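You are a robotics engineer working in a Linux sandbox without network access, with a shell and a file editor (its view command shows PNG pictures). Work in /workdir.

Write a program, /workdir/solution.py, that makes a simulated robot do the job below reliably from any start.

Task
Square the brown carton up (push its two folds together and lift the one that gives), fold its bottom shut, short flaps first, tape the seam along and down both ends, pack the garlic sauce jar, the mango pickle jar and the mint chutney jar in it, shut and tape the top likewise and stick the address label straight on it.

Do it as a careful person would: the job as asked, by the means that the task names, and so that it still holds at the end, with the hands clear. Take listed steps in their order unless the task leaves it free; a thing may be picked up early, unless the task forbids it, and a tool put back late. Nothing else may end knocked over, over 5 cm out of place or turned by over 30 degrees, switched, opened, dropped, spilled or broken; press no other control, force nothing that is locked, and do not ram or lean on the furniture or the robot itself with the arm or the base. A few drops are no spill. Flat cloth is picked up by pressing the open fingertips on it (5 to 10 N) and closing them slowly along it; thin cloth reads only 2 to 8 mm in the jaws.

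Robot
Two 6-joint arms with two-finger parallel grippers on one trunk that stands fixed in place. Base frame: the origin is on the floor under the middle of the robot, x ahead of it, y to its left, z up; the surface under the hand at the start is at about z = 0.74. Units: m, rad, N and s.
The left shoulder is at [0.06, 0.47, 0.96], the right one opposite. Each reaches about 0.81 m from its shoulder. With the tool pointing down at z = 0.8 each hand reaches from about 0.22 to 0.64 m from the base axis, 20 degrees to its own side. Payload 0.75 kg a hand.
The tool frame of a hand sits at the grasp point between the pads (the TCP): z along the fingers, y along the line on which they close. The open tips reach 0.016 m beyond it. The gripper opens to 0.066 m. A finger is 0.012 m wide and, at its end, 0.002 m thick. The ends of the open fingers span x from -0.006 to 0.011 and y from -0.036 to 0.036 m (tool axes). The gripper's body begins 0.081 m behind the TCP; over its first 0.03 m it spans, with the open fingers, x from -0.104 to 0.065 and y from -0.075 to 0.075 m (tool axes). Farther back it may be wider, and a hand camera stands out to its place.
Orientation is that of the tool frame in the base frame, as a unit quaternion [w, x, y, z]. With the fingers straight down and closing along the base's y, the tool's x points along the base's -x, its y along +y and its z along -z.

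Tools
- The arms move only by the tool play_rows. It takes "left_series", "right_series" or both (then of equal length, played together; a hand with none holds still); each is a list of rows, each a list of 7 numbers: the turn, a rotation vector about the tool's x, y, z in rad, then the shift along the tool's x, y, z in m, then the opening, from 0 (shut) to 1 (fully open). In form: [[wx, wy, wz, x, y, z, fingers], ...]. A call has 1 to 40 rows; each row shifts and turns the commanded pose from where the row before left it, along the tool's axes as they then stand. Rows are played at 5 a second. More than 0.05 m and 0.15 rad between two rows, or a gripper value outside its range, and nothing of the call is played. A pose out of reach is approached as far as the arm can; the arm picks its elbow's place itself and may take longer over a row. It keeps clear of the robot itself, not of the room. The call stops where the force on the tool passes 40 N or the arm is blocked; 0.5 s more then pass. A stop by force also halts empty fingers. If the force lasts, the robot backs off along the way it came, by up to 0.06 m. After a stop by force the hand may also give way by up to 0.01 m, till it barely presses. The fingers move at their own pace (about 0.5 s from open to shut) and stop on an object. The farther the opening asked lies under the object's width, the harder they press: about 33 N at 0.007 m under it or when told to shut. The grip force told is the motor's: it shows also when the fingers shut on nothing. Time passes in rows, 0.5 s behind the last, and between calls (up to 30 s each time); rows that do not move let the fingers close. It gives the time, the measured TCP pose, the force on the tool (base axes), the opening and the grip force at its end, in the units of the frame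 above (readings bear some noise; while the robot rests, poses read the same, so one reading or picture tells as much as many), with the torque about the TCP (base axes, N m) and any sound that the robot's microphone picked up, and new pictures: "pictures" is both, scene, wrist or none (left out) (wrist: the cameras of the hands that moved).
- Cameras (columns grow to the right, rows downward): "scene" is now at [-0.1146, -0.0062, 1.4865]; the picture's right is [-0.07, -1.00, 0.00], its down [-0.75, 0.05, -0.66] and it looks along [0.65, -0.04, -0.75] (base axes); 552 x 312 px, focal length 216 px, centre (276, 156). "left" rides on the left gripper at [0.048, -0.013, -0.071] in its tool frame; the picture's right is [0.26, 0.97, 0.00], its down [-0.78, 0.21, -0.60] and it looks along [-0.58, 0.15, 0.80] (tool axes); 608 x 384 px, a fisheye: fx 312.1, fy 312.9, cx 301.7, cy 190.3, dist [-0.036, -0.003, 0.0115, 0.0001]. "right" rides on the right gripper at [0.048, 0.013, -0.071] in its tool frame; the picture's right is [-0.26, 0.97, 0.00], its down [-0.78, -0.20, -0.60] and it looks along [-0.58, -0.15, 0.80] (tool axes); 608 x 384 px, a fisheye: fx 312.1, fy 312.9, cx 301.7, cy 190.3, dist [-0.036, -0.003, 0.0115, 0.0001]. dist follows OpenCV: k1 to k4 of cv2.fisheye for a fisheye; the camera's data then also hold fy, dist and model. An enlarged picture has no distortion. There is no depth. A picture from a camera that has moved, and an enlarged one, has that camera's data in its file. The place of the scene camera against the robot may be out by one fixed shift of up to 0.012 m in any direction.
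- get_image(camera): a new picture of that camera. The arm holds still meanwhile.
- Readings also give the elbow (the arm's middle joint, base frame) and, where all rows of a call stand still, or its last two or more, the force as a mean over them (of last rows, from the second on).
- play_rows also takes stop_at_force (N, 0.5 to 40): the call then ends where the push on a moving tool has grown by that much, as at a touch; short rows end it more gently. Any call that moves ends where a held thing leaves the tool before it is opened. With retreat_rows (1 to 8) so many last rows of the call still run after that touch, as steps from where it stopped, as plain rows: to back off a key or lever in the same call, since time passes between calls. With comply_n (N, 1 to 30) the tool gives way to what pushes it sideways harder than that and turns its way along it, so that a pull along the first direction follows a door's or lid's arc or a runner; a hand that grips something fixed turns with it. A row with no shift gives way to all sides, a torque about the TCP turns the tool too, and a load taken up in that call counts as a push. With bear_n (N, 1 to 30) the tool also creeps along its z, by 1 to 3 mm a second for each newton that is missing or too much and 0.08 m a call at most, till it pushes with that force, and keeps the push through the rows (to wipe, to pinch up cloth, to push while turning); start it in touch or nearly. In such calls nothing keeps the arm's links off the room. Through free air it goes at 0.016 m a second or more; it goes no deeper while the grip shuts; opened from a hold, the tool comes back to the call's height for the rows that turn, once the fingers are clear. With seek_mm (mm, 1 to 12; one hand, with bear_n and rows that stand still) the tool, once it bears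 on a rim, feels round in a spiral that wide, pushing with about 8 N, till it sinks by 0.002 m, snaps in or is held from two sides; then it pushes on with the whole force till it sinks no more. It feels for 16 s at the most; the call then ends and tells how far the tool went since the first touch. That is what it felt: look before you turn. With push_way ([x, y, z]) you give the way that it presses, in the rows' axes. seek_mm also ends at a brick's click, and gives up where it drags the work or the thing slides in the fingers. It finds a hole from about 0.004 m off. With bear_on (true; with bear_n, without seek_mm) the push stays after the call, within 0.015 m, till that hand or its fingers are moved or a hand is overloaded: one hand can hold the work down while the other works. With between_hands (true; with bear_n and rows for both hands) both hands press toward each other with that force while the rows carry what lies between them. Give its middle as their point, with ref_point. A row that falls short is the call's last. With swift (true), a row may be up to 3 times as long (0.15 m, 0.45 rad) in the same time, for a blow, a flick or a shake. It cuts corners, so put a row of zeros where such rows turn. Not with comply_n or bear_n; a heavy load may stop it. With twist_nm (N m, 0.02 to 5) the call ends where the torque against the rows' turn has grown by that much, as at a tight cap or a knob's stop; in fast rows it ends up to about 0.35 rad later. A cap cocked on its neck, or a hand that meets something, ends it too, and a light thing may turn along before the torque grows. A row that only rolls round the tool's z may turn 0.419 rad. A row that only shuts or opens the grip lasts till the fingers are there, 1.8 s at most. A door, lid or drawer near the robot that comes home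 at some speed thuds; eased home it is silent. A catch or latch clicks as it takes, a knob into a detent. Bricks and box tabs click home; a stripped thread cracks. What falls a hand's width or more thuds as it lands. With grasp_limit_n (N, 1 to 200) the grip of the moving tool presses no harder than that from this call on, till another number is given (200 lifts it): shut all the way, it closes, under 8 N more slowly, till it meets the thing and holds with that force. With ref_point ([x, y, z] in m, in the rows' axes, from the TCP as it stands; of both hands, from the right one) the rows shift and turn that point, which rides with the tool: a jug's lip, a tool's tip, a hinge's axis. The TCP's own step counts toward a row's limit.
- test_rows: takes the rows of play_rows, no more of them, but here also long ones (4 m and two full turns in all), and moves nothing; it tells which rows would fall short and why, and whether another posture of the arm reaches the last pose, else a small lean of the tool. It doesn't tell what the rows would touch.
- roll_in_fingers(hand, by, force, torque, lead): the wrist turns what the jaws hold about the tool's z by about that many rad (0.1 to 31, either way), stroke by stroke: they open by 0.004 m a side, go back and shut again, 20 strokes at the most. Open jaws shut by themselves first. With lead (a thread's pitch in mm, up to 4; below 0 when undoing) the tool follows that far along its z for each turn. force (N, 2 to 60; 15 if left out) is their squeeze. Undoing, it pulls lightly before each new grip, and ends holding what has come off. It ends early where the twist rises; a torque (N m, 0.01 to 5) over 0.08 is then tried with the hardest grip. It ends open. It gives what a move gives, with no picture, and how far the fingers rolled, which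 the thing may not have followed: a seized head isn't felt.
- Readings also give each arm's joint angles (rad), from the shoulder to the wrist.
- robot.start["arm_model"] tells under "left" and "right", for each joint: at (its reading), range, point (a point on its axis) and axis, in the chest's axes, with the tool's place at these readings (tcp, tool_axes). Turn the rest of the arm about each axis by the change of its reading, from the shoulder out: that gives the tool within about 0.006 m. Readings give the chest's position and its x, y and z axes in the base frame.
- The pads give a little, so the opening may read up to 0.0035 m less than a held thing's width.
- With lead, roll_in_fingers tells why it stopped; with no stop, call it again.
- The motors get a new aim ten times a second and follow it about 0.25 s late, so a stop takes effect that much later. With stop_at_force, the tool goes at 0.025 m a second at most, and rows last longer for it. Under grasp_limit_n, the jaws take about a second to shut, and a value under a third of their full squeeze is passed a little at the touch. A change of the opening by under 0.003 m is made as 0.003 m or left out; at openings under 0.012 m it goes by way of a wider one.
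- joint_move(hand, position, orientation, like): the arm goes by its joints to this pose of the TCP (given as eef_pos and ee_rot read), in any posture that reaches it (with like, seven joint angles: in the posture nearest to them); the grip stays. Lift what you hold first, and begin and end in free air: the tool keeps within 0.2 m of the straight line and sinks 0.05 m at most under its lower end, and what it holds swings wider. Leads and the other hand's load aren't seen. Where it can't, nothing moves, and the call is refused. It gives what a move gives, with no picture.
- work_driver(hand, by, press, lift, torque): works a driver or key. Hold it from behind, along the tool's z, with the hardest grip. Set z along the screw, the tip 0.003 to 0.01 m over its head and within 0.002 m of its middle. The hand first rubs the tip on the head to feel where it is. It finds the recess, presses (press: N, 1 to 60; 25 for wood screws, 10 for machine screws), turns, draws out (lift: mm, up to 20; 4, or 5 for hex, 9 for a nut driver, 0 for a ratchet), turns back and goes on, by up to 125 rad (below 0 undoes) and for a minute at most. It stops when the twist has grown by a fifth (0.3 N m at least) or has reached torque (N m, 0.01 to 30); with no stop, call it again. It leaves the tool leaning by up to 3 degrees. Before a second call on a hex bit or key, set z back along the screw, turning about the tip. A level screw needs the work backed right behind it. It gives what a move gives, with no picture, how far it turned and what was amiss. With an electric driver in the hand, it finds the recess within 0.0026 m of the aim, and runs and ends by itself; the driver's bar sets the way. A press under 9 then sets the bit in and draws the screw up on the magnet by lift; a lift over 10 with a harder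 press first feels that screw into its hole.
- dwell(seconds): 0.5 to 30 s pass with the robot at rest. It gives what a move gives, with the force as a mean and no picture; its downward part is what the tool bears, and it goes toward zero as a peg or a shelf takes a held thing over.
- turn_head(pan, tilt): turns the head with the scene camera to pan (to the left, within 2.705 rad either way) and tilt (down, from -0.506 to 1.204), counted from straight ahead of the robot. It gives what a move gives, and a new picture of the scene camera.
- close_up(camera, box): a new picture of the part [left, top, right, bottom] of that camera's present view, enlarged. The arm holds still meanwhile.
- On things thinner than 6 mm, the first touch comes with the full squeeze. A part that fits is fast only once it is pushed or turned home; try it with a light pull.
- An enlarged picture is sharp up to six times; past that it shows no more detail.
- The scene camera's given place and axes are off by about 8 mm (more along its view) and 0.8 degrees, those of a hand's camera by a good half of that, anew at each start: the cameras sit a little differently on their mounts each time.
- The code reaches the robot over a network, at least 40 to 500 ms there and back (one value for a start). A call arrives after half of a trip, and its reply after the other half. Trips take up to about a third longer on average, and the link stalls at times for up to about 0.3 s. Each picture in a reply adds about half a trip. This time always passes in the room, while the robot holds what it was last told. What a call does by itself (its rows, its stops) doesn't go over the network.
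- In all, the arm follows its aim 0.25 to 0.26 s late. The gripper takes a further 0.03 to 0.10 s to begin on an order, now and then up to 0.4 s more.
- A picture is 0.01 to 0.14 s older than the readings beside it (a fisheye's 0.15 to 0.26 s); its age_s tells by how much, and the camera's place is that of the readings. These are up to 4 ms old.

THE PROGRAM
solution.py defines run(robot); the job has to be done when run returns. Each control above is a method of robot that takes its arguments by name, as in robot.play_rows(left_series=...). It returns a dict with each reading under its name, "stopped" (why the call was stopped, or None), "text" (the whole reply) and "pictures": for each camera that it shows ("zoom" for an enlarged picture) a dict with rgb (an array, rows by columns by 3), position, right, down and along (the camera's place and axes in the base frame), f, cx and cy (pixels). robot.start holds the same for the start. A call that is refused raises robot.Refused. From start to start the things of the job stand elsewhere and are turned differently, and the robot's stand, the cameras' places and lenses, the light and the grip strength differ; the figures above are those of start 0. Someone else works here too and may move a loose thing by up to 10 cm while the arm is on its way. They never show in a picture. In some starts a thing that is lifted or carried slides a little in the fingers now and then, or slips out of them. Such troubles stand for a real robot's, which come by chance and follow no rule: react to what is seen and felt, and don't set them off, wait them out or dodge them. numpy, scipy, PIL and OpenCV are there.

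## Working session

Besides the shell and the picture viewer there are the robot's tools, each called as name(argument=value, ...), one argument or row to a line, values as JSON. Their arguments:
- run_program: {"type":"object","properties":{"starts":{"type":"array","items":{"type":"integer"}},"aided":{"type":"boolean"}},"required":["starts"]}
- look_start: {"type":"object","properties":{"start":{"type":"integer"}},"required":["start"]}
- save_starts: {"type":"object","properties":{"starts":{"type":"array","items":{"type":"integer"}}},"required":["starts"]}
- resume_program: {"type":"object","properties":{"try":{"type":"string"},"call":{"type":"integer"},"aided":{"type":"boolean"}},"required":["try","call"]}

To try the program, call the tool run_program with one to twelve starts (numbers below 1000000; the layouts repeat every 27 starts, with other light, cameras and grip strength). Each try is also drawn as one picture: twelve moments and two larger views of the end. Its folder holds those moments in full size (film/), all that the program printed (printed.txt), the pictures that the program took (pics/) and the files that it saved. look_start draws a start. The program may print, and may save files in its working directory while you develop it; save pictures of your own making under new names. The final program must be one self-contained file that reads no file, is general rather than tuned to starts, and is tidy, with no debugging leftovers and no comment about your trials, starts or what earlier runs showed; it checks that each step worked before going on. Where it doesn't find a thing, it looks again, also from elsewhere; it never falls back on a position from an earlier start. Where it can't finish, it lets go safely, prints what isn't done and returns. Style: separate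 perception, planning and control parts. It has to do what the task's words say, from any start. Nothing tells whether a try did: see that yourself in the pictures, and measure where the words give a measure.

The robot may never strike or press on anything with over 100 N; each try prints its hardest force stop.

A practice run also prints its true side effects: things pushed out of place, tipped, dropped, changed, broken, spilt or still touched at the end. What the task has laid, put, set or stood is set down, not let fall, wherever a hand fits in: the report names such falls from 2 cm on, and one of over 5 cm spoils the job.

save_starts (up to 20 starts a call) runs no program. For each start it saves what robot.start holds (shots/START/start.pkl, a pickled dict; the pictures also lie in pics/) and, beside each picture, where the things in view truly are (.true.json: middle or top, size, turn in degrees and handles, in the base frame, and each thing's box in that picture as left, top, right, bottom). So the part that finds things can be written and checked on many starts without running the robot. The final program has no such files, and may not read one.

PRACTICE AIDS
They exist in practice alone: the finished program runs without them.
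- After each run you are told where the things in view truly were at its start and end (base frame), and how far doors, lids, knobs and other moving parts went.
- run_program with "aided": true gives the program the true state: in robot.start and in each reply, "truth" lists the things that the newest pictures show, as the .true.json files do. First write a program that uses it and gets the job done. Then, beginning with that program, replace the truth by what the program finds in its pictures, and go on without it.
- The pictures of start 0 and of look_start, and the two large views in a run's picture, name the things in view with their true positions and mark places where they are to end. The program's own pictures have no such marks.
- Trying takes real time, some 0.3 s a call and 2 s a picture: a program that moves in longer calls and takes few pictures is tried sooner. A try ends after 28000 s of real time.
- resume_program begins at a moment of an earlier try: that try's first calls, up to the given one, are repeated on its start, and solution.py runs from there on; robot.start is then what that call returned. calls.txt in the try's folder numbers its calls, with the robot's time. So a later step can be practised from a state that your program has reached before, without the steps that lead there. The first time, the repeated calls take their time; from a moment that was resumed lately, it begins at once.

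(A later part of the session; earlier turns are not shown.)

```bash
cd /workdir && cat src/g_job.py | sed -n 1,420p
```

```text
from b_control import *
from f_table import *

# ======================================================================
# Control: moving about the table
# ======================================================================

class Worker:
    """Moves the hands about the table without touching what is known to be on it."""

    def __init__(self, robot):
        self.arms = Arms(robot)
        self.eyes = Eyes(robot, self.arms)
        self.table = Table(self.eyes)

    def balls(self, hand, q=None, opening=0.0):
        arm = self.arms.arm[hand]
        return arm_balls(hand, arm.aim if q is None else q, max(opening, self.arms.gap(hand) / JAW), arm.load)

    def routes(self, goals, grips):
        """Free routes to these joint angles for one arm after the other, in the order given."""
        blocks = self.table.all_blocks() + [TABLE_TOP]
        where, routes = {h: self.arms.arm[h].aim for h in HANDS}, {}
        for h, goal in goals:
            other = self.balls(OTHER[h], where[OTHER[h]], grips[OTHER[h]])

            def gap(q):
                balls = self.balls(h, q, grips[h])
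                return min(room_gap(balls, blocks), own_gap(h, balls), ball_gap(balls, other))

            routes[h], where[h] = find_route(where[h], goal, gap), goal
        return routes

    def go(self, left=None, right=None, grips=None):
        """Bring the arms to these joint angles by free ways, together where that is safe. Fingers that hold something stay shut."""
        goals = [(h, q) for h, q in zip(HANDS, (left, right)) if q is not None]
        grips = {h: arm.opening if arm.holds else (grips or {}).get(h, arm.opening) for h, arm in self.arms.arm.items()}
        try:
            routes = self.routes(goals, grips)
        except Trouble:
            routes = self.routes(goals[::-1], grips)
        swept = [np.vstack([self.balls(h, q, grips[h]) for a, b in zip([self.arms.arm[h].aim] + r, r) for q in between(a, b, 0.2)])
                 for h, r in routes.items()]
        for turn in [routes] if len(routes) == 2 and ball_gap(*swept) > 0.02 else [{h: r} for h, r in routes.items()]:
            self.arms.swing(**turn, grips=grips)

    def away(self, hand):
        return np.abs(self.arms.arm[hand].aim - postures(hand, HOME[hand])[0]).max() > 0.1

    def home(self, *hands):
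        self.go(**{h: postures(h, HOME[h])[0] for h in hands or HANDS if self.away(h)})

    def start(self, *ways, exact=True):
        """Bring the hands to where these ways begin."""
        self.go(**{way.hand: way.path[0] for way in ways}, grips={way.hand: way.grips[0] for way in ways})
        for way in ways if exact else ():
            self.arms.settle(way.hand, within=0.002, tries=3)

    def lead(self, ways, first, last=None, speed=0.06):
        """Lead the hands through a stretch of their ways."""
        self.arms.trace(**{way.hand: way.poses[first:last] for way in ways}, speed=speed, grips={way.hand: way.grips[first:last] for way in ways})

    def press(self, hand, T, force):
        """Touch down at a pose and bear on it."""
        self.arms.trace(**{hand: [T] + self.arms.bearing(hand, [T], -force * Z)}, speed=0.045)

    def approach(self, name, plan, find, hover):
        """Bring a hand along its way to a thing, up to the pose hover(way). It looks again as it goes, since things get moved."""
        way = best_way(plan(), "the " + name)
        for _ in range(5):
            self.start(way)
            hand, moved = way.hand, find(way.hand)
            old, way = way, best_way(plan(), "the " + name, way)
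            if moved < 0.02 and way.begins_like(old):
                self.arms.move(**{hand: hover(way)}, speed=0.12)
                self.arms.settle(hand)
                if find(hand) < 0.007:
                    return way
                self.arms.move(**{hand: way.poses[0]}, speed=0.12)
                way = best_way(plan(), "the " + name, way)
        raise Trouble(f"the {name} does not stay where it is seen")

    def meet_carton(self, plan, exact=True):
        """Bring the hands to the start of the first ways that a plan gives. If the carton is moved meanwhile, plan again."""
        table = self.table
        for _ in range(3):
            before, ways = table.carton, plan()
            self.start(*ways[:2], exact=exact)
            if table.carton_is_still():
                return ways
            self.home()
            table.find_carton()
            if alike(before.K, table.carton.K):
                self.start(*ways[:2], exact=exact)
                return ways
        raise Trouble("the carton does not stay where it is seen")

    def withdraw(self, *hands):
        """Draw hands back and up from wherever they are, together."""
        arms, ways = self.arms, {}
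        arms.rest(*hands)
        for hand in hands:
            if arms.arm[hand].holds in (None, "carton"):
                arms.release(hand, min(arms.gap(hand) / JAW + 0.3, 1.0))
            T, q = arms.aim(hand), arms.arm[hand].aim
            for back, up in ((0.02 if arms.arm[hand].holds else 0.05, 0.08), (0.02, 0.1), (0.05, 0.05), (0.0, 0.06), (0.03, 0.02)):
                poses = [T] + [shifted(T, -back * T[:3, 2] + rise * Z) for rise in (0.005, up)]
                path = joint_path(hand, q, [blend(a, b, t) for a, b in zip(poses, poses[1:]) for t in np.linspace(0.1, 1, 10)], 0.01, 0.3)
                if path and hand not in ways:
                    ways[hand] = poses[1:]
        if ways:
            arms.trace(**ways, speed=0.08)


class Roller:
    """Leads the tape gun's roller over the carton. It feels where the card truly is, and hears the tape come off the roll."""

    # Where else to push when no tape sticks, across and along the way: the gun may have slid in the fingers.
    TRIES = ((0, 0.005), (0, 0.01), (0, -0.006), (0.011, 0.003), (-0.011, 0.003), (0.022, 0.003), (-0.022, 0.003))

    def __init__(self, arms, lid, grip):
        self.arms, self.lid, self.grip = arms, lid, grip
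        self.spot, self.gap = apply(np.linalg.inv(grip), ROLLER), arms.gap("right")
        self.aside = 0.0035 + 0.024 * apart(grip, GUN_GRIP)[1]  # The gun's head gives way sideways, the more the slacker the grip is.
        self.deeper, self.slope, self.misses, self.depths = 0.0, 0.0, 0, []
        arms.heard = []

    def torn(self):
        return "snap" in self.arms.heard

    def lead(self, keys, speed=0.05):
        """Lead the roller through the air."""
        self.deeper = self.slope = 0.0
        self.arms.trace(right=[shifted(T, self.aside * self.lid.T[:3, 1]) for T in self.lid.stroke(self.grip, keys)[0]], speed=speed)

    def at(self, key, across=0.0, along=0.0):
        """The hand's pose with the roller on the card near a key of the way, and the push there."""
        (T,), (push,), side = *self.lid.stroke(self.grip, [key]), self.lid.T[:3, 1]
        forward = (along + self.slope * self.deeper) * np.cross(side, unit(push))
        return shifted(T, (self.aside + across) * side + forward + self.deeper * unit(push)), push

    def hop(self, *places):
        """Lift the roller off the card and pass over these places."""
        self.arms.trace(right=[shifted(T, -0.012 * unit(push)) for T, push in places], speed=0.05)

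    def push(self, key, feel, times=1.0, shift=(0.0, 0.0)):
        """Roll to a key and push there so many times as hard as it says. Gives whether tape was heard to stick.

        The gun prises the jaws apart when it is pushed as hard as they can hold."""
        arms, rips = self.arms, self.arms.heard.count("rip")
        for _ in range(3):
            goal, push = self.at(key, *shift)
            arms.trace(right=arms.bearing("right", [goal], push * times, self.spot), speed=0.04)
            off, prised = arms.spot("right", self.spot) - apply(goal, self.spot), arms.gap("right") - self.gap
            beyond = off @ unit(push)
            if prised > 0.0025 or abs(self.deeper) > 0.03 or np.linalg.norm(off) > 0.02 + abs(beyond):
                raise Trouble("the gun's roller does not run as it should")
            self.depths.append(self.deeper + beyond)
            if not feel or -0.002 < beyond < (0.002 if prised < 0.001 else 1.0):
                break
            self.deeper += np.clip(beyond, -0.006, 0.008)
        return arms.heard.count("rip") > rips

    def stick(self, key, feel):
        """Stick one length of tape down. Gives whether it was heard to."""
        if self.push(key, feel):
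            return True
        tries = [(across, along - 0.005 * (not feel)) for across, along in self.TRIES]
        for last, shift in zip([(0, 0)] + tries, tries):
            self.hop(self.at(key, *last), self.at(key, *shift))
            if self.push(key, feel, 1.2, shift):
                self.aside += shift[0]
                return True
        self.hop(self.at(key, *tries[-1]), self.at(key))
        return False

    def lay(self, keys, to_edge=False):
        """Lay a length of tape at each key, rolling from one to the next. Gives how many have stuck.

        At the last key before an edge the roller could run over it, so it does not feel for the card there."""
        count = 0
        for key in keys:
            stuck = self.stick(key, not (to_edge and key is keys[-1]))
            count, self.misses = count + stuck, 0 if stuck else self.misses + 1
            if self.misses > 2:
                raise Trouble("the tape does not stick")
        return count

    def climb(self, keys):
        """Lay tape up the first wall. Gives how many lengths have stuck.

        The gun turns a little in the fingers as it is pushed. Its roller then seems to press into the wall, and is lower
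        than it is read to be; so it is, too, when the arm is raised for a carton that stands on its flaps."""
        self.slope, rise = 0.75, 0.06 * (self.lid.T[2, 3] - TABLE - 2 * HALF[2])
        return self.lay([(x, z + rise, *rest) for x, z, *rest in keys], to_edge=True)

    def stamp(self, keys):
        """Lay tape down the last wall, hopping from key to key. Gives how many lengths have stuck.

        How far the gun has turned shows in how high the roller has seemed to run over the top, and how deep in this wall."""
        count, last, rise = 0, None, np.clip(0.0025 - 1.1 * np.median(self.depths[-3:]), 0, 0.012)
        for x, z, *rest in keys:
            key = (x, z + rise + (0.7 * self.depths[-1] if last else 0), *rest)
            if last:
                self.hop(self.at(last), self.at(key))
            count, last = count + self.lay([key]), key
        return count


# ======================================================================
# Control: the job
# ======================================================================

class Job(Worker):
    """The steps of the job. Each goes by what is seen, so it can be taken again after trouble."""

    def __init__(self, robot):
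        super().__init__(robot)
        self.gun_place = self.gun_grip = self.jar_slant = self.label_flip = None
        self.below_fold, self.chance = 0.001, np.random.default_rng(1)
        self.mishaps = (Trouble, robot.Refused, ValueError, IndexError, np.linalg.LinAlgError)

    def steps(self):
        return [("looking the table over", self.look_round), ("squaring the carton up", self.square_up),
                ("folding the bottom shut", self.fold), ("taping the bottom", self.tape),
                ("turning the carton over", self.turn_over), ("packing the jars", self.pack),
                ("folding the top shut", self.fold), ("taping the top", lambda: self.tape(last=True)),
                ("sticking the label on", self.stick_label)]

    def run(self):
        steps = self.steps()
        for i, (name, step) in enumerate(steps):
            if not self.attempt(name, step):
                self.give_up()
                return print("Not done: " + ", ".join(name for name, _ in steps[i:]))
        print("The carton is packed, taped and labelled.")

    def attempt(self, name, step, tries=5):
        for turn in range(tries):
            try:
                if turn:
                    self.recover()
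                step()
                return True
            except self.mishaps as trouble:
                print(f"Trouble in {name}: {trouble}")
        return False

    def let_go(self):
        """Get clear, and put down what the hands hold where it came from."""
        if any(map(self.away, HANDS)):
            self.withdraw(*filter(self.away, HANDS))
        for hand, name in zip(HANDS, self.arms.held()):
            if name in self.table.jars:
                self.home(OTHER[hand])
                self.stand_jar(hand, self.table.jars[name], self.jar_slant)
            elif name == "tape gun":
                self.lay_gun(self.table.gun)
        self.home()

    def recover(self):
        self.let_go()
        if self.table.carton is not None:
            self.table.find_all()

    def give_up(self):
        try:
            self.let_go()
            if self.gun_place is not None and apart(self.table.gun, self.gun_place)[0] > 0.03:
                self.take_gun()
                self.lay_gun(self.gun_place)
                self.home()
        except self.mishaps as trouble:
            print(f"Trouble in letting go: {trouble}")

    # ---- looking round

    def look_round(self):
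        """Find the things, and from views of the flat carton learn where the cameras and hands truly are."""
        arms, eyes, table = self.arms, self.eyes, self.table
        self.home()
        eyes.open()
        table.survey()
        calibration = eyes.calibration
        calibration.seen_carton = table.carton
        calibration.add("scene", None, table.view_of_carton())
        for hand in HANDS:
            arms.set_zero(hand, np.zeros(6))
            for _ in range(3):
                for q in plan_views(hand, calibration.mount(hand), table.carton.middle(), table.all_blocks(), self.balls(OTHER[hand]), self.chance):
                    self.go(**{hand: q})
                    arms.dwell(0.5)
                    calibration.add(hand, eyes.joints(hand), eyes.look(hand))
                if calibration.count(hand) >= 6:
                    break
            self.home(hand)
        calibration.drop_strays()
        table.survey()
        if not alike(table.carton.K, calibration.carton().K, 0.4) or min(map(calibration.count, HANDS)) < 5:
            raise Trouble("the views of the carton do not agree")
        for hand in HANDS:
            arms.set_zero(hand, calibration.zero(hand))
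        self.gun_place = table.gun

    # ---- moving the carton

    def bring(self, station):
        """See that the carton is where a kind of work can be done on it."""
        table, least = self.table, 0.75 * station.enough
        for _ in range(4):
            here = station.merit(table.carton, table.blocks(), table.edge)
            if here > least:
                return
            goal, merit = station.place(table.carton, table.blocks(), table.edge)
            if here > 0 >= merit:
                return
            if merit < 0.6 * station.enough and self.move_gun_aside():
                continue
            if merit <= 0:
                raise Trouble("there is no place for the carton where the hands can work on it")
            self.carry(goal)
            least = min(0.05, merit / 2)
        raise Trouble("the carton does not come to its place")

    def carry(self, goal):
        """Bring the carton to a goal: under the fingertips, or by a flap."""
        arms, table = self.arms, self.table
        ways = self.meet_carton(lambda: plan_move(table.carton, goal, table.blocks()), exact=not table.carton.slides())
        if table.carton.slides():
            arms.move(*(shifted(way.poses[1], 0.01 * Z) for way in ways), speed=0.08)
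            arms.trace(*(arms.bearing(way.hand, way.poses[1:2], -7.0 * Z) for way in ways), speed=0.045)
            table.expect(goal, table.carton)
            arms.trace(*(arms.bearing(way.hand, way.poses[2:-1], -7.0 * Z) for way in ways), speed=0.06)
        else:
            way, hand = ways[0], ways[0].hand
            arms.move(**{hand: way.poses[1]}, speed=0.08)
            arms.grasp(hand, "carton", 0.0012, 0.006)
            table.expect(goal.upright(), table.carton)
            arms.trace(**{hand: [shifted(T, 0.004 * Z) for T in way.poses[1:-1]]}, speed=0.12)
            arms.move(**{hand: way.poses[-2]}, speed=0.05)
            arms.release(hand, way.grips[0])
        arms.move(**{way.hand: way.poses[-1] for way in ways}, speed=0.1)
        self.home()
        table.find_carton()

    def turn_over(self):
        """Lay the carton on its side between both hands, then stand it on its shut end."""
        arms, table = self.arms, self.table
        if table.carton.stands() and min(table.carton.lower) < 45:
            self.bring(TURNING)
            goal = plan_turning(table.carton, table.blocks(), table.edge)
            end = goal.but(K=shifted(goal.K, 0.005 * Z))
            ways = self.meet_carton(lambda: plan_roll(table.carton.path_to(end, -90), table.blocks()))
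            pushes = np.array([c.K[:3, 0] * 10.0 * (gap == 0) for c, gap in squeeze_steps(table.carton.path_to(end, -90))])
            table.expect(goal, table.carton)
            arms.trace(*(arms.bearing(way.hand, way.poses, side * pushes)[1:] for way, side in zip(ways, (1, -1))), speed=0.07)
            self.home()
            table.find_carton()
            if table.carton.stands():
                raise Trouble("the carton has not turned")
        self.bring(PACKING)

    # ---- squaring up

    def square_up(self):
        table = self.table
        for _ in range(6):
            if table.carton.square > 76:
                return
            if table.carton.flat():
                self.bring(SQUARING)
            tube = self.meet_carton(lambda: plan_squaring(table.carton, table.blocks()), exact=False)[0].note
            square = table.carton.square
            table.expect(*tube.outcomes(table.carton))
            self.touch_folds(tube, square)
            reached = self.lift_fold(tube) if square < 25 else (square, 0.0)
            if reached:
                self.bend(tube, reached)
            else:
                self.withdraw(*HANDS)
            self.home()
            table.find_carton(0.06)
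        raise Trouble("the carton does not stay square")

    def touch_folds(self, tube, square):
        """Feel for the table beside both folds. Then hold the right fingertip just under its fold and slide the carton against it."""
        arms = self.arms
        arms.move(*tube.beside(0.02))
        for depth in (0.005, 0.009, 0.013):
            arms.move(*tube.beside(-depth), speed=0.04)
            if min(arms.miss(h)[2] for h in HANDS) > 0.0025:
                break
        left, right = (arms.spot(h, tube.TIPS[h])[2] - TABLE for h in HANDS)
        fold = HINGE_LONG * X + tube.right_fold(square) + (right - (self.below_fold if square < 25 else 0.008)) * Z
        arms.move(tube.left([-0.012, 0, left - 0.002]), tube.right([HINGE_LONG + HINGE_SHORT + 0.012, 0, fold[2] + 0.012]), speed=0.1)
        arms.move(right=tube.right(fold + 0.01 * X), speed=0.03)
        arms.settle("right", along=Z, within=0.0008, tries=8)
        arms.rest("right")
        arms.move(left=tube.left([0.017, 0, left - 0.002]), speed=0.03)
        arms.rest("left")
        tube.align(*(arms.spot(h, tube.TIPS[h]) for h in HANDS), square)

    def lift_fold(self, tube):
        """Push the folds together and lift the right one till the carton gives. Gives the angle and the squeeze that it took, or None.

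        A fingertip that is too high slips over the fold, and one that is too low lifts the carton as a stiff plate."""
        arms = self.arms

        def span():
            return np.linalg.norm(np.subtract(*(arms.spot(h, tube.TIPS[h]) for h in HANDS)))

        flat = span()
        for square, squeeze in tube.LIFT:
            arms.move(right=tube.hands(square, 0, squeeze)[1], speed=0.03)
            if flat - span() > tube.span(FLAT) - tube.span(square) + 0.013:
                self.below_fold = min(self.below_fold + 0.001, 0.004)
                return None
            if square > 18 and flat - span() > 0.007:
                return square, squeeze
        self.below_fold = max(self.below_fold - 0.0012, -0.002)
```

```bash
cd /workdir && cat src/g_job.py | sed -n 420,700p
```

```text
        self.below_fold = max(self.below_fold - 0.0012, -0.002)
        arms.move(right=tube.hands(3, 0, 0.0)[1], speed=0.05)
        return None

    def bend(self, tube, reached):
        """Bend the walls well past square, since they spring back, and ease them off."""
        arms, last = self.arms, np.array([reached[0], 0, reached[1], 0, 0])
        for key in [key for key in tube.BEND if key[0] > reached[0] + 5] + list(tube.EASE):
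            arms.follow(*zip(*(tube.hands(*k) for k in np.linspace(last, key, 6)[1:])))
            last = key
            if key == tube.BEND[-1]:
                arms.dwell(2)
        for hands, speed in zip(tube.leave(), (0.04, 0.15)):
            arms.move(*hands, speed=speed)

    # ---- folding

    def fold(self):
        """Fold the upper flaps, the short ones first. The long ones are left ajar over them."""
        table = self.table
        for _ in range(7):
            upper = table.carton.upper if table.carton.stands() else OPEN
            shorts, longs = (upper[LEFT], upper[RIGHT]), (upper[FAR], upper[NEAR])
            if min(longs) > 39 and min(shorts) > 55:
                return
            if min(shorts) < 30:
                self.bring(FOLDING)
                self.fold_shorts()
            elif min(shorts) < 55 or min(longs) < 12 or max(longs) < 27:
                self.bring(FOLDING)
                self.hook_longs()
            else:
                self.fold_longs()
            self.home()
            table.find_carton()
        raise Trouble("the flaps do not stay down")

    def fold_shorts(self):
        table = self.table
        ways = self.meet_carton(lambda: plan_shorts(table.carton, table.blocks()))
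        table.expect(table.carton.but(upper=(0, 55, 0, 55)), table.carton)
        self.lead(ways, 1)

    def hook_longs(self):
        """Hold the short flaps down and tip the far flap over them, from both ends. Then crease both long flaps, so that they keep them down."""
        arms, table, over = self.arms, self.table, 2 + Lid.ROLLS
        left, right, near = self.meet_carton(lambda: plan_hooks(table.carton, table.blocks()))
        table.expect(table.carton.but(upper=(38, 85, table.carton.upper[NEAR], 85)), table.carton)
        self.lead((left, right), 1, 2)
        arms.trace(*(arms.bearing(way.hand, way.poses[2:over], -10.0 * Z) for way in (left, right)), speed=0.04,
                   grips={way.hand: way.grips[2:over] for way in (left, right)})
        self.lead([right], over, over + 2, 0.04)
        arms.grasp("right", "carton", 0.0012, 0.006)
        self.lead([left], over)
        self.start(near)
        self.lead([near], 1, 2)
        arms.grasp("left", "carton", 0.0012, 0.006)
        table.expect(table.carton.folded(NEAR, 35), table.carton)
        arms.trace(near.poses[2:-2], right.poses[over + 2:-2], speed=0.05)
        for way in (near, right):
            arms.release(way.hand, way.grips[-2])
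        self.lead((near, right), -2)

    def fold_longs(self):
        table = self.table
        if merit_of(lambda: plan_longs(table.carton, table.blocks())) < 0.05:
            self.bring(FOLDING)
        ways = self.meet_carton(lambda: plan_longs(table.carton, table.blocks()))
        table.expect(table.carton.but(upper=AJAR), table.carton)
        self.lead(ways, 1, 4, 0.05)
        if max(np.linalg.norm(self.arms.miss(h)) for h in HANDS) > 0.018:
            self.arms.trace(*(way.poses[2::-1] for way in ways), speed=0.05)
            self.home()
            table.find_carton()
            self.bring(FOLDING)
            return self.hook_longs()
        self.lead(ways, 4, -1, 0.05)
        self.lead(ways, -1)

    # ---- jars

    def take_jar(self, hand, name, slant):
        arms, table = self.arms, self.table
        way = self.approach(name, lambda: plan_jar(hand, table.jars[name], slant, table.all_blocks(but=table.jars), table.jar_posts(but=[name])),
                            lambda hand: table.find_jar(name, hand), lambda way: shifted(way.poses[1], 0.035 * Z))
        arms.move(**{hand: way.poses[1]}, speed=0.06)
        arms.grasp(hand, name, 0.034, 0.047, held_balls(jar_grip(slant), JAR_BALLS))
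        self.jar_slant = slant
        arms.move(**{hand: way.poses[0]}, speed=0.1)

    def set_jar(self, way, foot):
        """Set the jar down on this spot and leave it. Gives whether it is seen to stand there."""
        arms, hand, name = self.arms, way.hand, self.arms.arm[way.hand].holds
        self.go(**{hand: way.path[0]})
        arms.trace(**{hand: way.poses[1:-1] + [shifted(way.poses[-1], 0.05 * Z)]}, speed=0.12)
        arms.settle(hand)
        arms.move(**{hand: shifted(way.poses[-1], -0.002 * Z)}, speed=0.04)
        arms.release(hand, way.grips[0])
        self.table.note_jar(name, foot)
        arms.move(**{hand: shifted(way.poses[-1], 0.035 * Z)}, speed=0.08)
        stands = self.table.jar_stands(foot, hand)
        arms.trace(**{hand: way.poses[-2::-1]}, speed=0.12)
        return stands

    def stand_jar(self, hand, foot, slant):
        table = self.table
        self.set_jar(best_way(plan_jar(hand, foot, slant, table.all_blocks(but=table.jars), table.jar_posts()), "stand a jar down"), foot)

    def pack(self):
        """Put the jars in with the right hand. Those that are too far for it, the left hand stands nearer first."""
        table = self.table
        while table.jars:
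            self.bring(PACKING)
            name = min(table.jars, key=lambda n: np.linalg.norm(table.jars[n] - SHOULDER["right"]))
            slant = plan_packing(table.carton, table.blocks(), len(table.packed))[0].note[0]
            others = table.all_blocks(but=table.jars)
            if merit_of(lambda: plan_jar("right", table.jars[name], slant, others, table.jar_posts(but=[name]))[:1]) < 0.35:
                relay = plan_relay(table.spots(), slant, table.all_blocks(but=[name, "board"]))
                self.take_jar("left", name, 20)
                self.stand_jar("left", relay, 20)
                self.home()
            self.take_jar("right", name, slant)
            way, = self.meet_carton(lambda: plan_packing(table.carton, table.blocks(), len(table.packed), slant))
            if not self.set_jar(way, way.note[1]):
                raise Trouble(f"the {name} is in the carton, but is not seen to stand")
            self.home()
            table.find_carton()

    # ---- taping

    def find_gun(self, hand):
        """Find the gun again. If someone has moved it, the place that it belongs in has moved with it."""
        old, moved = self.table.gun, self.table.find_gun(hand)
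        if moved > 0.02:
            new, place = self.table.gun, self.gun_place
            self.gun_place = pose(place[:3, 3] + new[:3, 3] - old[:3, 3], new[:3, :3] @ old[:3, :3].T @ place[:3, :3])
        return moved

    def take_gun(self):
        arms, table = self.arms, self.table
        way = self.approach("tape gun", lambda: plan_gun(table.gun, GUN_GRIP, table.all_blocks(but=["tape gun"])),
                            self.find_gun, lambda way: way.poses[1])
        arms.move(right=way.poses[2], speed=0.05)
        arms.grasp("right", "tape gun", 0.019, 0.025, held_balls(GUN_GRIP, GUN_BALLS))
        felt = np.linalg.inv(table.gun) @ arms.pose("right")
        self.gun_grip = pose([felt[0, 3], GUN_GRIP[1, 3], felt[2, 3]], GUN_GRIP[:3, :3])
        arms.arm["right"].burden = (GUN_WEIGHT, apply(np.linalg.inv(self.gun_grip), [0.02, 0, 0]))
        arms.trace(right=way.poses[1::-1], speed=0.1)

    def lay_gun(self, place):
        arms, table = self.arms, self.table
        way = best_way(plan_gun(place, self.gun_grip, table.all_blocks()), "the tape gun's place")
        self.go(right=way.path[0])
        arms.move(right=way.poses[1], speed=0.1)
        arms.move(right=way.poses[2], speed=0.04)
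        arms.arm["right"].burden = None
        arms.move(right=way.poses[2])
        arms.release("right", way.grips[0])
        table.gun = place
        arms.trace(right=way.poses[1::-1], speed=0.1)
        table.find_gun("right")

    def move_gun_aside(self):
        """Make room by laying the gun farther off for the time being. False if it is there already."""
        place = plan_gun_aside(self.gun_place, self.table.blocks(but=["tape gun"]))
        if self.table.gun[1, 3] < place[1, 3] + 0.025:
            return False
        self.take_gun()
        self.lay_gun(place)
        self.home()
        self.table.find_carton()
        return True

    def hold_lid(self, way):
        self.start(way)
        self.press("left", way.poses[1], 20.0)

    def leave_lid(self, way):
        self.arms.trace(left=way.poses[::-1], speed=0.06)
        self.home("left")

    def show_gun(self):
        """Hold the gun over the carton and see how it lies in the hand, since it droops when it is lifted. Gives the grip."""
        table = self.table
        self.meet_carton(lambda: plan_stroke(table.carton, self.gun_grip, table.blocks()), exact=False)
        return table.find_grip(self.gun_grip)

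    def lay_strip(self):
        """Lay one strip from the right wall over the seam to the left wall. Gives how many lengths it reaches down both; 2 at most if it tore."""
        arms, table = self.arms, self.table
        grip = self.show_gun()
        _, holder, steadier = plan_taping(table.carton, grip, table.blocks())
        lid = Lid(table.carton)
        roller = Roller(arms, lid, grip)
        roller.lead(lid.COME[:1], 0.15)
        table.expect(table.carton.but(upper=SHUT), table.carton)
        self.hold_lid(holder)
        roller.lead(lid.COME[1:], 0.08)
        arms.settle("right", 0.01 * lid.T[:3, 0], within=0.002)
        right = roller.climb(lid.UP)
        roller.lead(lid.ROUND)
        roller.lay(lid.TOP[:lid.TACKS])
        self.leave_lid(holder)
        roller.lay(lid.TOP[lid.TACKS:], to_edge=True)
        self.hold_lid(steadier)
        roller.lead(lid.OVER)
        arms.settle("right", 0.008 * Z, within=0.002)
        reach = min(right, roller.stamp(lid.DOWN), 3 - roller.torn())
        roller.lead(lid.LEAVE, 0.08)
        self.leave_lid(steadier)
        return reach

    def tape(self, last=False):
        """Tape the seam and down both ends. Where a strip has not stuck all along, another is laid over it."""
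        table, reach = self.table, 0
        for needed in (3, 3, 2):
            self.bring(TAPING)
            self.take_gun()
            reach = max(reach, self.lay_strip())
            self.lay_gun(self.gun_place if last else table.gun)
            self.home()
            table.find_carton()
            if table.seam_is_taped() and reach >= needed:
                break
        else:
            raise Trouble("the tape has not stuck all along")
        table.expect(table.carton.but(upper=SHUT))
        if last and not alike(table.gun, self.gun_place, 2.5):
            self.take_gun()
            self.lay_gun(self.gun_place)
            self.home()

    # ---- label

    def peel_label(self):
        arms, table = self.arms, self.table
        way = self.approach("label", lambda: plan_peel(table.label, table.all_blocks(but=["label"])), table.find_label, lambda way: way.poses[1])
        arms.move(left=way.poses[2], speed=0.04)
        arms.grasp("left", "label", 0.0, 0.006, np.array([[0, 0, z, 0.035] for z in (0.03, 0.07)]))
        for T in way.poses[3:]:
            arms.move(left=T, speed=0.03)
        self.label_flip = way.note[1]
        if table.label_at(table.label, 0.01, 0) is not None:
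            arms.release("left", way.grips[0])
            raise Trouble("the label has not come off")

    def stick_label(self):
        """Lay the label on one long flap with the left hand, and press it on with the right."""
        arms, table = self.arms, self.table
        if arms.arm["left"].holds != "label":
            self.peel_label()
        presses = []

        def plan():
            lay, *presses[:] = plan_label(table.carton, self.label_flip, table.blocks())
            return [lay]

        lay, = self.meet_carton(plan)
        press = presses[0]
        arms.move(left=lay.poses[1])
        arms.settle("left")
        arms.arm["left"].hold(None)
        arms.trace(left=lay.poses[2:5], speed=0.04)
        self.start(press)
        self.press("right", press.poses[1], 8.0)
        arms.trace(right=press.poses[2:4], speed=0.05)
        self.press("right", press.poses[4], 8.0)
        arms.follow(left=[lay.poses[5]] * 3, grips={"left": lay.grips[5]})
        arms.move(left=lay.poses[6], speed=0.03)
        arms.move(left=lay.poses[7], speed=0.08)
        self.home("left")
        arms.trace(right=press.poses[5:7], speed=0.05)
        self.press("right", press.poses[7], 8.0)
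        arms.move(right=press.poses[8], speed=0.06)
        self.home()
        table.confirm_label(lay.note)


def run(robot):
    Job(robot).run()
```

```bash
cd /workdir && cat src/b_control.py; cat src/f_table.py
```

```text
from a_geometry import *

# ======================================================================
# Control
# ======================================================================

ROW_SHIFT, ROW_TURN, ROWS_PER_CALL = 0.049, 0.147, 40


def read_pose(reading, hand):
    w, x, y, z = reading[hand + "_ee_rot"]
    return pose(reading[hand + "_eef_pos"], Rotation.from_quat([x, y, z, w]).as_matrix())


class Arm:
    """What one arm has been told, where it is meant to be, its joints' zero errors and the state of their friction."""

    def __init__(self, hand):
        self.hand = hand
        self.command = None
        self.aim = None
        self.way = np.zeros(6)
        self.trim = np.zeros(6)
        self.zero = np.zeros(6)
        self.opening = 1.0
        self.hold(None)

    def hold(self, name, load=None, burden=None):
        """Note what the hand holds, the balls that fill it, and its weight with the spot where that acts."""
        self.holds, self.load, self.burden = name, load, burden

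    def command_for(self, q):
        """The pose to command so that the joints come to rest at q."""
        self.way = np.clip(self.way + (q - self.aim) / 0.002, -1, 1)
        self.aim = q
        sag, band = joint_lag(self.hand, q)
        if self.burden:
            weight, spot = self.burden
            sag -= weight * jacobian(self.hand, q, spot)[2] / JOINT_STIFFNESS
        wanted = q - self.zero - sag + self.way * band - self.trim
        return forward(self.hand, np.clip(wanted, JOINT_LOW + 0.005, JOINT_HIGH - 0.005))


class Arms:
    """Moves both arms along joint paths and makes up for their sag and friction."""

    def __init__(self, robot):
        self.robot = robot
        self.reading = robot.start
        self.arm = {h: Arm(h) for h in HANDS}
        self.heard = []
        for h in HANDS:
            self.arm[h].opening = min(1.0, self.gap(h) / JAW)
            self.anchor(h)

    # ---- readings

    def take(self, reply):
        if "left_eef_pos" in reply:
            self.reading = reply
        for sounds in re.findall(r"heard: (.*)", reply["text"]):
            self.heard += sounds.split(", ")
        return reply

    def read_joints(self, hand):
        return np.array(self.reading[hand + "_joint angles"])[[0, 1, 3, 4, 5, 6]]

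    def joints(self, hand):
        return self.read_joints(hand) + self.arm[hand].zero

    def pose(self, hand):
        return forward(hand, self.joints(hand))

    def set_zero(self, hand, zero):
        arm = self.arm[hand]
        arm.aim, arm.zero = arm.aim + zero - arm.zero, zero

    def spot(self, hand, spot):
        return apply(self.pose(hand), spot)

    def aim(self, hand):
        return forward(hand, self.arm[hand].aim)

    def miss(self, hand):
        """From where the tool is meant to be to where it is."""
        return self.pose(hand)[:3, 3] - self.aim(hand)[:3, 3]

    def held(self):
        return [arm.holds for arm in self.arm.values()]

    def gap(self, hand):
        return self.reading[hand + "_finger_gap"]

    # ---- motion

    def send(self, hand, T, q):
        """Send an arm by its joints to a pose and the joint angles that go with it, both as they are read."""
        x, y, z, w = Rotation.from_matrix(T[:3, :3]).as_quat()
        self.take(self.robot.joint_move(hand=hand, position=T[:3, 3].tolist(), orientation=[w, x, y, z], like=np.insert(q, 2, 0.0).tolist()))
        self.arm[hand].command = T

    def anchor(self, hand):
        """Make the arm's commanded pose known again by sending it to where it is."""
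        arm = self.arm[hand]
        arm.command = read_pose(self.reading, hand)
        with contextlib.suppress(self.robot.Refused):
            self.send(hand, arm.command, self.read_joints(hand))
        arm.aim, arm.way = self.joints(hand), np.zeros(6)

    def play(self, paths, **options):
        """Play lists of (joint angles, opening), one for each moving hand."""
        rows, steps_of_rows = {h: [] for h in paths}, []
        for i in range(max(map(len, paths.values()))):
            steps = {h: path[min(i, len(path) - 1)] for h, path in paths.items()}
            goals = {h: self.arm[h].command_for(q) for h, (q, _) in steps.items()}
            spans = [apart(self.arm[h].command, T) for h, T in goals.items()]
            parts = int(max(max(d / ROW_SHIFT, a / ROW_TURN) for d, a in spans)) + 1
            steps_of_rows += [i] * parts
            for h, goal in goals.items():
                arm = self.arm[h]
                arm.opening = float(np.clip(steps[h][1], 0, 1))
                for k in range(parts):
                    T = blend(arm.command, goal, 1 / (parts - k))
                    D = np.linalg.inv(arm.command) @ T
                    rows[h].append([*rot_log(D[:3, :3]).tolist(), *D[:3, 3].tolist(), arm.opening])
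                    arm.command = T
        for i in range(0, len(steps_of_rows), ROWS_PER_CALL):
            series = {h + "_series": r[i:i + ROWS_PER_CALL] for h, r in rows.items()}
            reply = self.take(self.robot.play_rows(**series, **options))
            short = re.search(r"(\w+) hand out of reach.*?row (\d+)", reply["text"])
            if reply["stopped"] or short:
                for h in paths:
                    self.anchor(h)
                row = self._judge_stop(reply["stopped"], paths) if reply["stopped"] else int(short[2])
                step = steps_of_rows[min(i + row, len(steps_of_rows) - 1)]
                rest = {h: path[min(step, len(path) - 1):] for h, path in paths.items()}
                if not reply["stopped"]:
                    rest[short[1]] = self._pass_straight_wrist(short[1], rest[short[1]])
                return self.play(rest, **options)

    def _pass_straight_wrist(self, hand, path):
        """Rows can stick where the wrist is straight. Go on by the joints till it is bent again, and give the rest of the path."""
        arm, bent = self.arm[hand], [i for i, (q, _) in enumerate(path) if abs(q[4]) > 0.15]
        if abs(arm.aim[4]) > 0.2 or not bent:
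            raise Halted("a pose was out of reach")
        q = path[bent[0]][0]
        self.send(hand, arm.command_for(q), q - arm.zero)
        return path[bent[0]:]

    def _judge_stop(self, reason, hands):
        """The row to go on from, if it is only that something has left fingers which were not meant to hold it."""
        row = re.search(r"row (\d+)", reason)
        if not row or "left the tool" not in reason:
            raise Halted(reason.split(";")[0])
        for h in hands:
            if self.arm[h].holds and OTHER[h] + " hand" not in reason:
                lost = self.arm[h].holds
                self.arm[h].hold(None)
                raise Slipped(f"the {lost} has slipped out of the {h} hand")
        return int(row[1])

    def solve(self, hand, poses):
        """The joint path through these poses from the arm's present aim."""
        q, path = self.arm[hand].aim, []
        for T in poses:
            q = inverse(hand, drawn_in(hand, T), q)
            if not within_limits(q, 0.0):
                raise Trouble(f"the {hand} hand cannot reach {T[:3, 3].round(3)}")
            path.append(q)
        return path

    def bearing(self, hand, poses, forces, spot=(0, 0, TIP)):
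        """The poses to lead the soft arm through so that a spot of the tool, stopped at the poses given, presses with these forces."""
        forces = np.broadcast_to(forces, (len(poses), 3))
        return [forward(hand, q + force @ jacobian(hand, q, spot)[:3] / JOINT_STIFFNESS) for q, force in zip(self.solve(hand, poses), forces)]

    def follow(self, left=None, right=None, grips=None, **options):
        """Lead the hands through lists of poses, a row for each; grips holds an opening or a list of them."""
        paths = {}
        for h, poses in zip(HANDS, (left, right)):
            grip = (grips or {}).get(h)
            if poses is None and grip is None:
                continue
            qs = self.solve(h, poses) if poses is not None else [self.arm[h].aim]
            grip = self.arm[h].opening if grip is None else grip
            paths[h] = list(zip(qs, np.broadcast_to(grip, len(qs))))
        self.play(paths, **options)

    def move(self, left=None, right=None, speed=0.2, grips=None, **options):
        """Move the hands along straight lines, so that they arrive together."""
        goals = {h: [T] for h, T in zip(HANDS, (left, right)) if T is not None}
        self.trace(**goals, speed=speed, grips=grips, **options)

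    def trace(self, left=None, right=None, speed=0.2, grips=None, **options):
        """Lead the hands through lists of poses of equal length, on straight lines between them; grips may hold such lists too."""
        ways = {h: [self.aim(h)] + list(poses) for h, poses in zip(HANDS, (left, right)) if poses is not None}
        lines, marks = {h: [] for h in ways}, [0]
        for i in range(len(next(iter(ways.values()))) - 1):
            spans = [apart(w[i], w[i + 1]) for w in ways.values()]
            n = int(max(max(d * 5 / speed, a / 0.13) for d, a in spans)) + 1
            for h, w in ways.items():
                lines[h] += [blend(w[i], w[i + 1], (k + 1) / n) for k in range(n)]
            marks.append(marks[-1] + n)
        grips = {h: g if np.isscalar(g) else np.interp(np.arange(marks[-1]) + 1, marks, [self.arm[h].opening, *g])
                 for h, g in (grips or {}).items()}
        self.follow(**lines, grips=grips, **options)

    def swing(self, left=None, right=None, grips=None):
        """Move the arms by their joints, through lists of joint angles."""
        paths = {}
        for h, stops in zip(HANDS, (left, right)):
            if stops is None:
                continue
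            q, path = self.arm[h].aim, []
            self.arm[h].trim = np.zeros(6)
            for goal in stops:
                samples = [forward(h, q + (goal - q) * t) for t in np.linspace(0, 1, 11)]
                pace = max(max(d / 0.04, a / 0.13) for d, a in map(apart, samples, samples[1:])) * 10
                n = int(max(pace, np.abs(goal - q).max() / 0.2)) + 1
                path += [q + (goal - q) * (i + 1) / n for i in range(n)]
                q = goal
            paths[h] = [(q, (grips or {}).get(h, self.arm[h].opening)) for q in path]
        self.play(paths)

    def grip(self, left=None, right=None, **options):
        wanted = {h: g for h, g in zip(HANDS, (left, right)) if g is not None}
        self.play({h: [(self.arm[h].aim, g)] for h, g in wanted.items()}, **options)

    def settle(self, hand, back=0.01 * Z, within=0.0015, along=None, tries=4):
        """Bring a hand in free air to its aim: learn what it misses by, draw back and come again."""
        arm, goal = self.arm[hand], self.aim(hand)
        for _ in range(tries):
            miss = self.miss(hand)
            if (np.linalg.norm(miss) if along is None else abs(miss @ along)) < within:
                return True
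            arm.trim += 0.7 * (self.joints(hand) - arm.aim)
            self.follow(**{hand: [shifted(goal, back * k) for k in (1, 0.4, 0)]})
        return False

    def grasp(self, hand, name, least, most, load=None, burden=None):
        """Shut the fingers on a thing whose width lies between these bounds."""
        opening = self.arm[hand].opening
        self.grip(**{hand: 0.0})
        if not least <= self.gap(hand) <= most:
            self.grip(**{hand: opening})
            raise Trouble(f"the {hand} hand has missed the {name}")
        self.arm[hand].hold(name, load, burden)

    def release(self, hand, opening):
        self.arm[hand].hold(None)
        self.grip(**{hand: opening})

    def dwell(self, seconds):
        self.take(self.robot.dwell(seconds=seconds))

    def rest(self, *hands):
        """Let hands stay where they are, held by their joints' friction and pressing on nothing."""
        for h in hands:
            self.arm[h].aim, self.arm[h].way = self.joints(h), np.zeros(6)
        self.play({h: [(self.arm[h].aim, self.arm[h].opening)] for h in hands})
from e_see import *

# ======================================================================
# Perception: the cameras and the table
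# ======================================================================

class Eyes:
    """Takes pictures, and gives them as views from where the cameras truly are."""

    def __init__(self, robot, arms):
        self.robot, self.arms = robot, arms
        self.calibration = self.lens = self.tint = None

    def open(self):
        """Turn the head to the table, and learn its colour in each camera."""
        start = self.robot.start
        mounts = {h: np.linalg.inv(read_pose(start, h)) @ camera_pose(start["pictures"][h]) for h in HANDS}
        pictures = {"scene": self.arms.take(self.robot.turn_head(pan=-0.1, tilt=0.9))["pictures"]["scene"]}
        self.calibration = Calibration(mounts, camera_pose(pictures["scene"]))
        pictures.update({h: self._picture(h) for h in HANDS})
        self.lens = {name: View(picture, None, 0.0) for name, picture in pictures.items()}
        pictures["scene"] = self._picture("scene", *WHOLE_TABLE)
        self.tint = {name: table_tint([picture]) for name, picture in pictures.items()}

    def joints(self, name):
        return None if name == "scene" else self.arms.read_joints(name)

    def place(self, name):
        return self.calibration.camera(name, self.joints(name))

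    def _picture(self, name, point=None, half=None):
        if point is None or name != "scene":
            return self.arms.take(self.robot.get_image(camera=name))["pictures"][name]
        lens, T = self.lens[name], self.place(name)
        size = np.array(lens.rgb.shape[1::-1])
        reach = np.minimum(half * lens.f[0] / np.linalg.norm(point - T[:3, 3]) * size / size[0], size / 2)
        centre = np.clip(lens.project(point, T), reach, size - reach)
        box = np.clip(np.r_[centre - reach, centre + reach], 0, np.r_[size, size])
        return self.arms.take(self.robot.close_up(camera=name, box=box.tolist()))["pictures"]["zoom"]

    def look(self, name, point=None, half=None):
        """A view through a camera; through the scene camera, of this much to either side of a point."""
        picture = self._picture(name, point, half)
        given = self.calibration.given_scene if name == "scene" else camera_pose(picture)
        return View(picture, self.place(name) @ np.linalg.inv(given) @ camera_pose(picture), self.tint[name])


WHOLE_TABLE = (np.array([0.48, -0.08, 0.76]), 0.85)
BOARD_SIZE, LABEL_HEIGHT = np.array([0.23, 0.11, 0.009]), 0.075
UNSEEN = [standing([0.7, 0], 0, [1.0, 2.4, 0.11]), standing([0.9, -0.1], 0, [0.6, 0.9, 0.28])]
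CLUTTER = [standing([0.7, 0.8], 0, [0.5, 0.7, 0.04]), standing([0.7, -1.0], 0, [1.0, 0.7, 0.05]), standing([1.0, 0], 0, [0.44, 2.4, 0.14])]


class Table:
    """Where the things on the table were last seen."""

    def __init__(self, eyes):
        self.eyes = eyes
        self.edge = self.carton = self.gun = self.label = self.board = self.leaflet = None
        self.jars, self.packed = {}, []
        self.perhaps = []

    # ---- as obstacles

    def jar_posts(self, but=()):
        return [jar_post(foot) for name, foot in self.jars.items() if name not in (*but, *self.eyes.arms.held())]

    def blocks(self, but=()):
        """Blocks round all things but the carton, those named and those in the hands."""
        blocks = CLUTTER + self.jar_posts(but)
        if "board" not in but:
            blocks.append(standing(self.board[:3, 3], yaw_of(self.board[:3, 0]), BOARD_SIZE))
        blocks.append(Block(self.leaflet @ pose([0.0965, 0, 0.121], rot(Y, 30)), [0.046, 0.42, 0.306]))
        middle, length, height = (0.033, 0.118, LABEL_HEIGHT - 0.004) if "label" in but else (0.021, 0.142, LABEL_HEIGHT)
        blocks.append(standing(apply(self.label, middle * X), yaw_of(self.label[:3, 0]), [length, 0.12, height]))
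        if "tape gun" not in (*but, *self.eyes.arms.held()):
            blocks += gun_blocks(self.gun)
        return blocks

    def all_blocks(self, but=()):
        return UNSEEN if self.carton is None else self.blocks(but) + [self.carton.block()]

    # ---- finding things

    def locate(self, look, T, within, turn):
        """The pose of a thing that was within this distance and turn of T. If it is not seen there, look wider, and from the hands."""
        for camera, reach in (("scene", within), ("scene", within + 0.15), ("left", within + 0.15), ("right", within + 0.15)):
            U = look.find(self.eyes.look(camera, T[:3, 3], max(1.9 * (look.size + reach), 0.2)), T, reach, turn)
            if U is not None and camera == "scene" and reach > 0.05:
                closer = look.find(self.eyes.look(camera, U[:3, 3], max(1.6 * look.size, 0.2)), U, 0.03, 7)
                U = U if closer is None else closer
            if U is not None:
                return U
        raise Trouble(f"the {look.name} is not to be seen")

    def survey(self):
        """Find everything, knowing only which part of the table each thing is kept on."""
        view = self.eyes.look("scene", *WHOLE_TABLE)
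        self.edge = find_edge(view)

        def anywhere(look, middle, within, turn):
            T = pose(middle, np.eye(3))
            U = look.find(view, T, within, turn)
            return self.locate(look, T, within, turn) if U is None else self.locate(look, U, 0.03, 7)

        self.leaflet = anywhere(LEAFLET_LOOK, [0.7, -0.1, TABLE], 0.25, 35)
        self.gun = anywhere(GUN_LOOK, [0.47, -0.44, GUN_HEIGHT], 0.22, 56)
        self.label = anywhere(LABEL_LOOK, [0.54, 0.23, TABLE + LABEL_HEIGHT], 0.22, 56)
        self.jars = {name: anywhere(look, [0.38, 0.24, TABLE + BOARD_SIZE[2]], 0.25, 0)[:3, 3] for name, look in JAR_LOOKS.items()}
        feet = np.array(list(self.jars.values()))
        row = np.linalg.svd(feet - feet.mean(axis=0))[2][0]
        self.board = pose([*feet.mean(axis=0)[:2], TABLE], rot(Z, yaw_of(row)))
        self.carton = lying_flat([0.45, -0.1], -90)
        self.find_carton(0.3, 60, sure=0.3)

    def ground(self, point):
        """The spot under a point where a jar would stand."""
        on_board = (np.abs(apply(np.linalg.inv(self.board), point)[:2]) < BOARD_SIZE[:2] / 2).all()
        return np.array([point[0], point[1], TABLE + BOARD_SIZE[2] * on_board])

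    def find_jar(self, name, hand=None):
        """Find a jar again, through a hand's camera if that sees it. Gives how far it was from where it was thought to be."""
        old = self.jars[name]
        foot = find_lid(self.eyes.look(hand), old) if hand else None
        if foot is None:
            foot = self.locate(JAR_LOOKS[name], pose(old, np.eye(3)), 0.03, 0)[:3, 3]
            if self.ground(foot)[2] != old[2]:
                foot = self.locate(JAR_LOOKS[name], pose(self.ground(foot), np.eye(3)), 0.03, 0)[:3, 3]
        self.jars[name] = foot
        return float(np.linalg.norm(self.jars[name] - old))

    def note_jar(self, name, foot):
        """Note where a jar has been stood, on the table or in the carton."""
        self.jars[name] = foot
        if (np.abs(apply(np.linalg.inv(self.carton.K), foot)) < HALF).all():
            self.packed.append(name)
            del self.jars[name]

    def jar_stands(self, foot, hand):
        """Whether a hand's camera sees a jar stand on this spot."""
        return find_lid(self.eyes.look(hand), foot) is not None

    def spots(self):
        """Spots between the arms where a jar can stand, on the table or on the board."""
        grid = np.array([self.ground([x, y, 0]) for x in np.arange(self.edge + 0.045, 0.5, 0.02) for y in np.arange(-0.1, 0.13, 0.02)])
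        beyond = (np.abs(apply(np.linalg.inv(self.board), grid)[:, :2]) - BOARD_SIZE[:2] / 2).max(axis=1)
        return grid[np.abs(beyond) > JAR_RADIUS + 0.008]

    def find_gun(self, hand=None):
        old = self.gun
        U = GUN_LOOK.find(self.eyes.look(hand), old, 0.04, 7) if hand else None
        self.gun = self.locate(GUN_LOOK, old, 0.03, 35) if U is None else U
        return float(np.linalg.norm(apply(self.gun, GUN_GRIP[:3, 3]) - apply(old, GUN_GRIP[:3, 3])))

    def label_at(self, place, within=0.03, turn=7):
        """The label's pose if the scene camera sees it near this place, or None."""
        return LABEL_LOOK.find(self.eyes.look("scene", place[:3, 3], 0.2), place, within, turn)

    def find_label(self, hand):
        """Find the label again. The hand's camera sees it edge on, and can only tell that it is still there."""
        old, seen = self.label, self.label_at(self.label)
        if seen is not None or LABEL_LOOK.find(self.eyes.look(hand), old, 0.04, 7) is None:
            self.label = self.locate(LABEL_LOOK, old, 0.03, 35) if seen is None else seen
        return float(np.linalg.norm(apply(self.label, LABEL_PINCH) - apply(old, LABEL_PINCH)))

    def expect(self, carton, *others):
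        """Note how the carton is going to be, and how else it may turn out."""
        self.carton, self.perhaps = carton, others

    def find_carton(self, within=0.05, turn=28, sure=0.72):
        """Find the carton again, within this distance and turn of a state that it is expected in, till so much of its outline matches."""
        states, matches = [self.carton, *self.perhaps], [(None, 0.0)]
        for camera, reach, swing in (("scene", within, turn), ("scene", within + 0.15, 90), ("left", 0.2, 90), ("right", 0.2, 90)):
            view = self.view_of_carton(None, camera, 1.8 * max(reach - 0.05, 0))
            found = [search_carton(view, state, reach, np.linspace(-swing, swing, 2 * (swing // 7) + 1)) for state in states]
            found = [c for c, score in sorted(found, key=lambda f: -f[1])[:3] if score > 0.4]
            if found and camera == "scene" and reach > 0.05:
                view = self.view_of_carton(found[0])
            matches += [match_carton(view, c) for c in found]
            carton, share = max(matches, key=lambda match: match[1])
            if share > (sure if (camera, reach) == ("scene", within) else 0.7 * sure):
                return self.expect(carton)
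        raise Trouble("the carton is not to be seen as it should be")

    def find_all(self):
        for name in self.jars:
            self.find_jar(name)
        self.find_gun()
        self.find_carton()

    def view_of_carton(self, carton=None, camera="scene", more=0.0):
        carton = carton or self.carton
        return self.eyes.look(camera, carton.middle(), 1.35 * np.linalg.norm(carton.block().half) + more)

    def carton_is_still(self):
        """Whether what the hands leave to be seen of the carton is where it was."""
        carton, share = fit_carton(self.view_of_carton(), self.carton, 0.008)
        return share > 0.25 and alike(carton.K, self.carton.K)

    def find_grip(self, grip):
        """How the gun lies in the right hand, which took it with this grip."""
        hand = self.eyes.arms.pose("right")
        seen, share = fit_grip(self.eyes.look("scene", (hand @ np.linalg.inv(grip))[:3, 3], 0.3), hand, grip)
        if share < 0.25:
            raise Trouble("the tape gun is not to be seen in the hand")
        return seen

    def seam_is_taped(self):
        """Whether the lid is more orange all along its seam than beside it."""
        view, lid = self.view_of_carton(), Lid(self.carton)

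        def orange(ys):
            points = np.array([[[x, y, CARD / 2] for y in np.r_[ys, -ys]] for x in np.linspace(0.097, -0.097, 11)])
            return np.median(view.sample(view.tint[..., 1], view.project(apply(lid.T, points))), axis=1)

        on_tape = np.linspace(0.007, 0.017, 5)
        return bool((orange(on_tape) - orange(on_tape + 0.028) > 0.3).all())

    def confirm_label(self, place):
        """See that the label lies straight at this place on the carton."""
        seen = self.label_at(place, 0.04, 21)
        if seen is None or not alike(seen, pose(seen[:3, 3], place[:3, :3]), 1.4):
            raise Trouble("the label is not seen to lie straight on the carton")
```

```bash
cd /workdir && sed -n 425,478p runs/096_start1103/calls.txt | tr '\n' ';'; ls runs/096_start1103/pics | wc -l; grep -n "GUN_GRIP\|def plan_gun\|def plan_lay\|def gun_" src/*.py
```

```text
425 795.1 s play_rows;426 796.2 s play_rows;427 798.4 s play_rows;428 802.5 s play_rows;429 802.5 s close_up;430 808.2 s play_rows;431 809.5 s play_rows;432 809.5 s close_up;433 811.9 s play_rows;434 813.7 s play_rows;435 815.9 s play_rows;436 820.1 s play_rows;437 820.2 s close_up;438 826.3 s play_rows;439 827.3 s joint_move;440 828.5 s joint_move;441 831.6 s play_rows;442 831.7 s close_up;443 833.5 s play_rows;444 834.5 s play_rows;445 837.2 s play_rows;446 838.0 s play_rows;447 839.0 s play_rows;448 840.4 s play_rows;449 844.1 s play_rows;450 844.2 s close_up;451 851.9 s play_rows;452 851.9 s get_image;453 853.4 s play_rows;454 854.6 s play_rows;455 854.7 s get_image;456 855.9 s play_rows;457 857.0 s play_rows;458 859.5 s play_rows;459 860.3 s joint_move;460 861.1 s play_rows;461 862.1 s play_rows;462 864.6 s play_rows;463 870.4 s play_rows;464 870.4 s close_up;465 870.6 s close_up;466 878.2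 s play_rows;467 878.3 s get_image;468 879.9 s play_rows;469 880.0 s get_image;470 881.4 s play_rows;471 882.4 s play_rows;472 884.2 s play_rows;473 890.9 s play_rows;474 890.9 s close_up;475 891.2 s close_up;476 892.1 s play_rows;477 894.1 s play_rows;478 900.5 s play_rows;234
src/d_plan.py:127:GUN_GRIP, GUN_HEIGHT = pose([-0.04, -0.017, -0.007], axes(lean(X, 35), y=-Y)), TABLE + 0.029
src/d_plan.py:135:def gun_blocks(gun):
src/d_plan.py:499:def plan_gun(gun, grip, blocks):
src/d_plan.py:510:def plan_gun_aside(gun, blocks):
src/d_plan.py:513:    return max(places, key=lambda T: merit_of(lambda: plan_gun(T, GUN_GRIP, blocks)[:1]))
src/d_plan.py:724:def plan_laying(carton, blocks):
src/d_plan.py:732:TAPING = Station((0.397, -0.133, -43.5), [lambda carton, blocks, plan=plan, droop=droop: plan(carton, drooped(GUN_GRIP, droop), blocks)
src/f_table.py:153:        return float(np.linalg.norm(apply(self.gun, GUN_GRIP[:3, 3]) - apply(old, GUN_GRIP[:3, 3])))
src/g_job.py:124:        self.aside = 0.0035 + 0.024 * apart(grip, GUN_GRIP)[1]  # The gun's head gives way sideways, the more the slacker the grip is.
src/g_job.py:560:        way = self.approach("tape gun", lambda: plan_gun(table.gun, GUN_GRIP, table.all_blocks(but=["tape gun"])),
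src/g_job.py:563:        arms.grasp("right", "tape gun", 0.019, 0.025, held_balls(GUN_GRIP, GUN_BALLS))
src/g_job.py:565:        self.gun_grip = pose([felt[0, 3], GUN_GRIP[1, 3], felt[2, 3]], GUN_GRIP[:3, :3])
```

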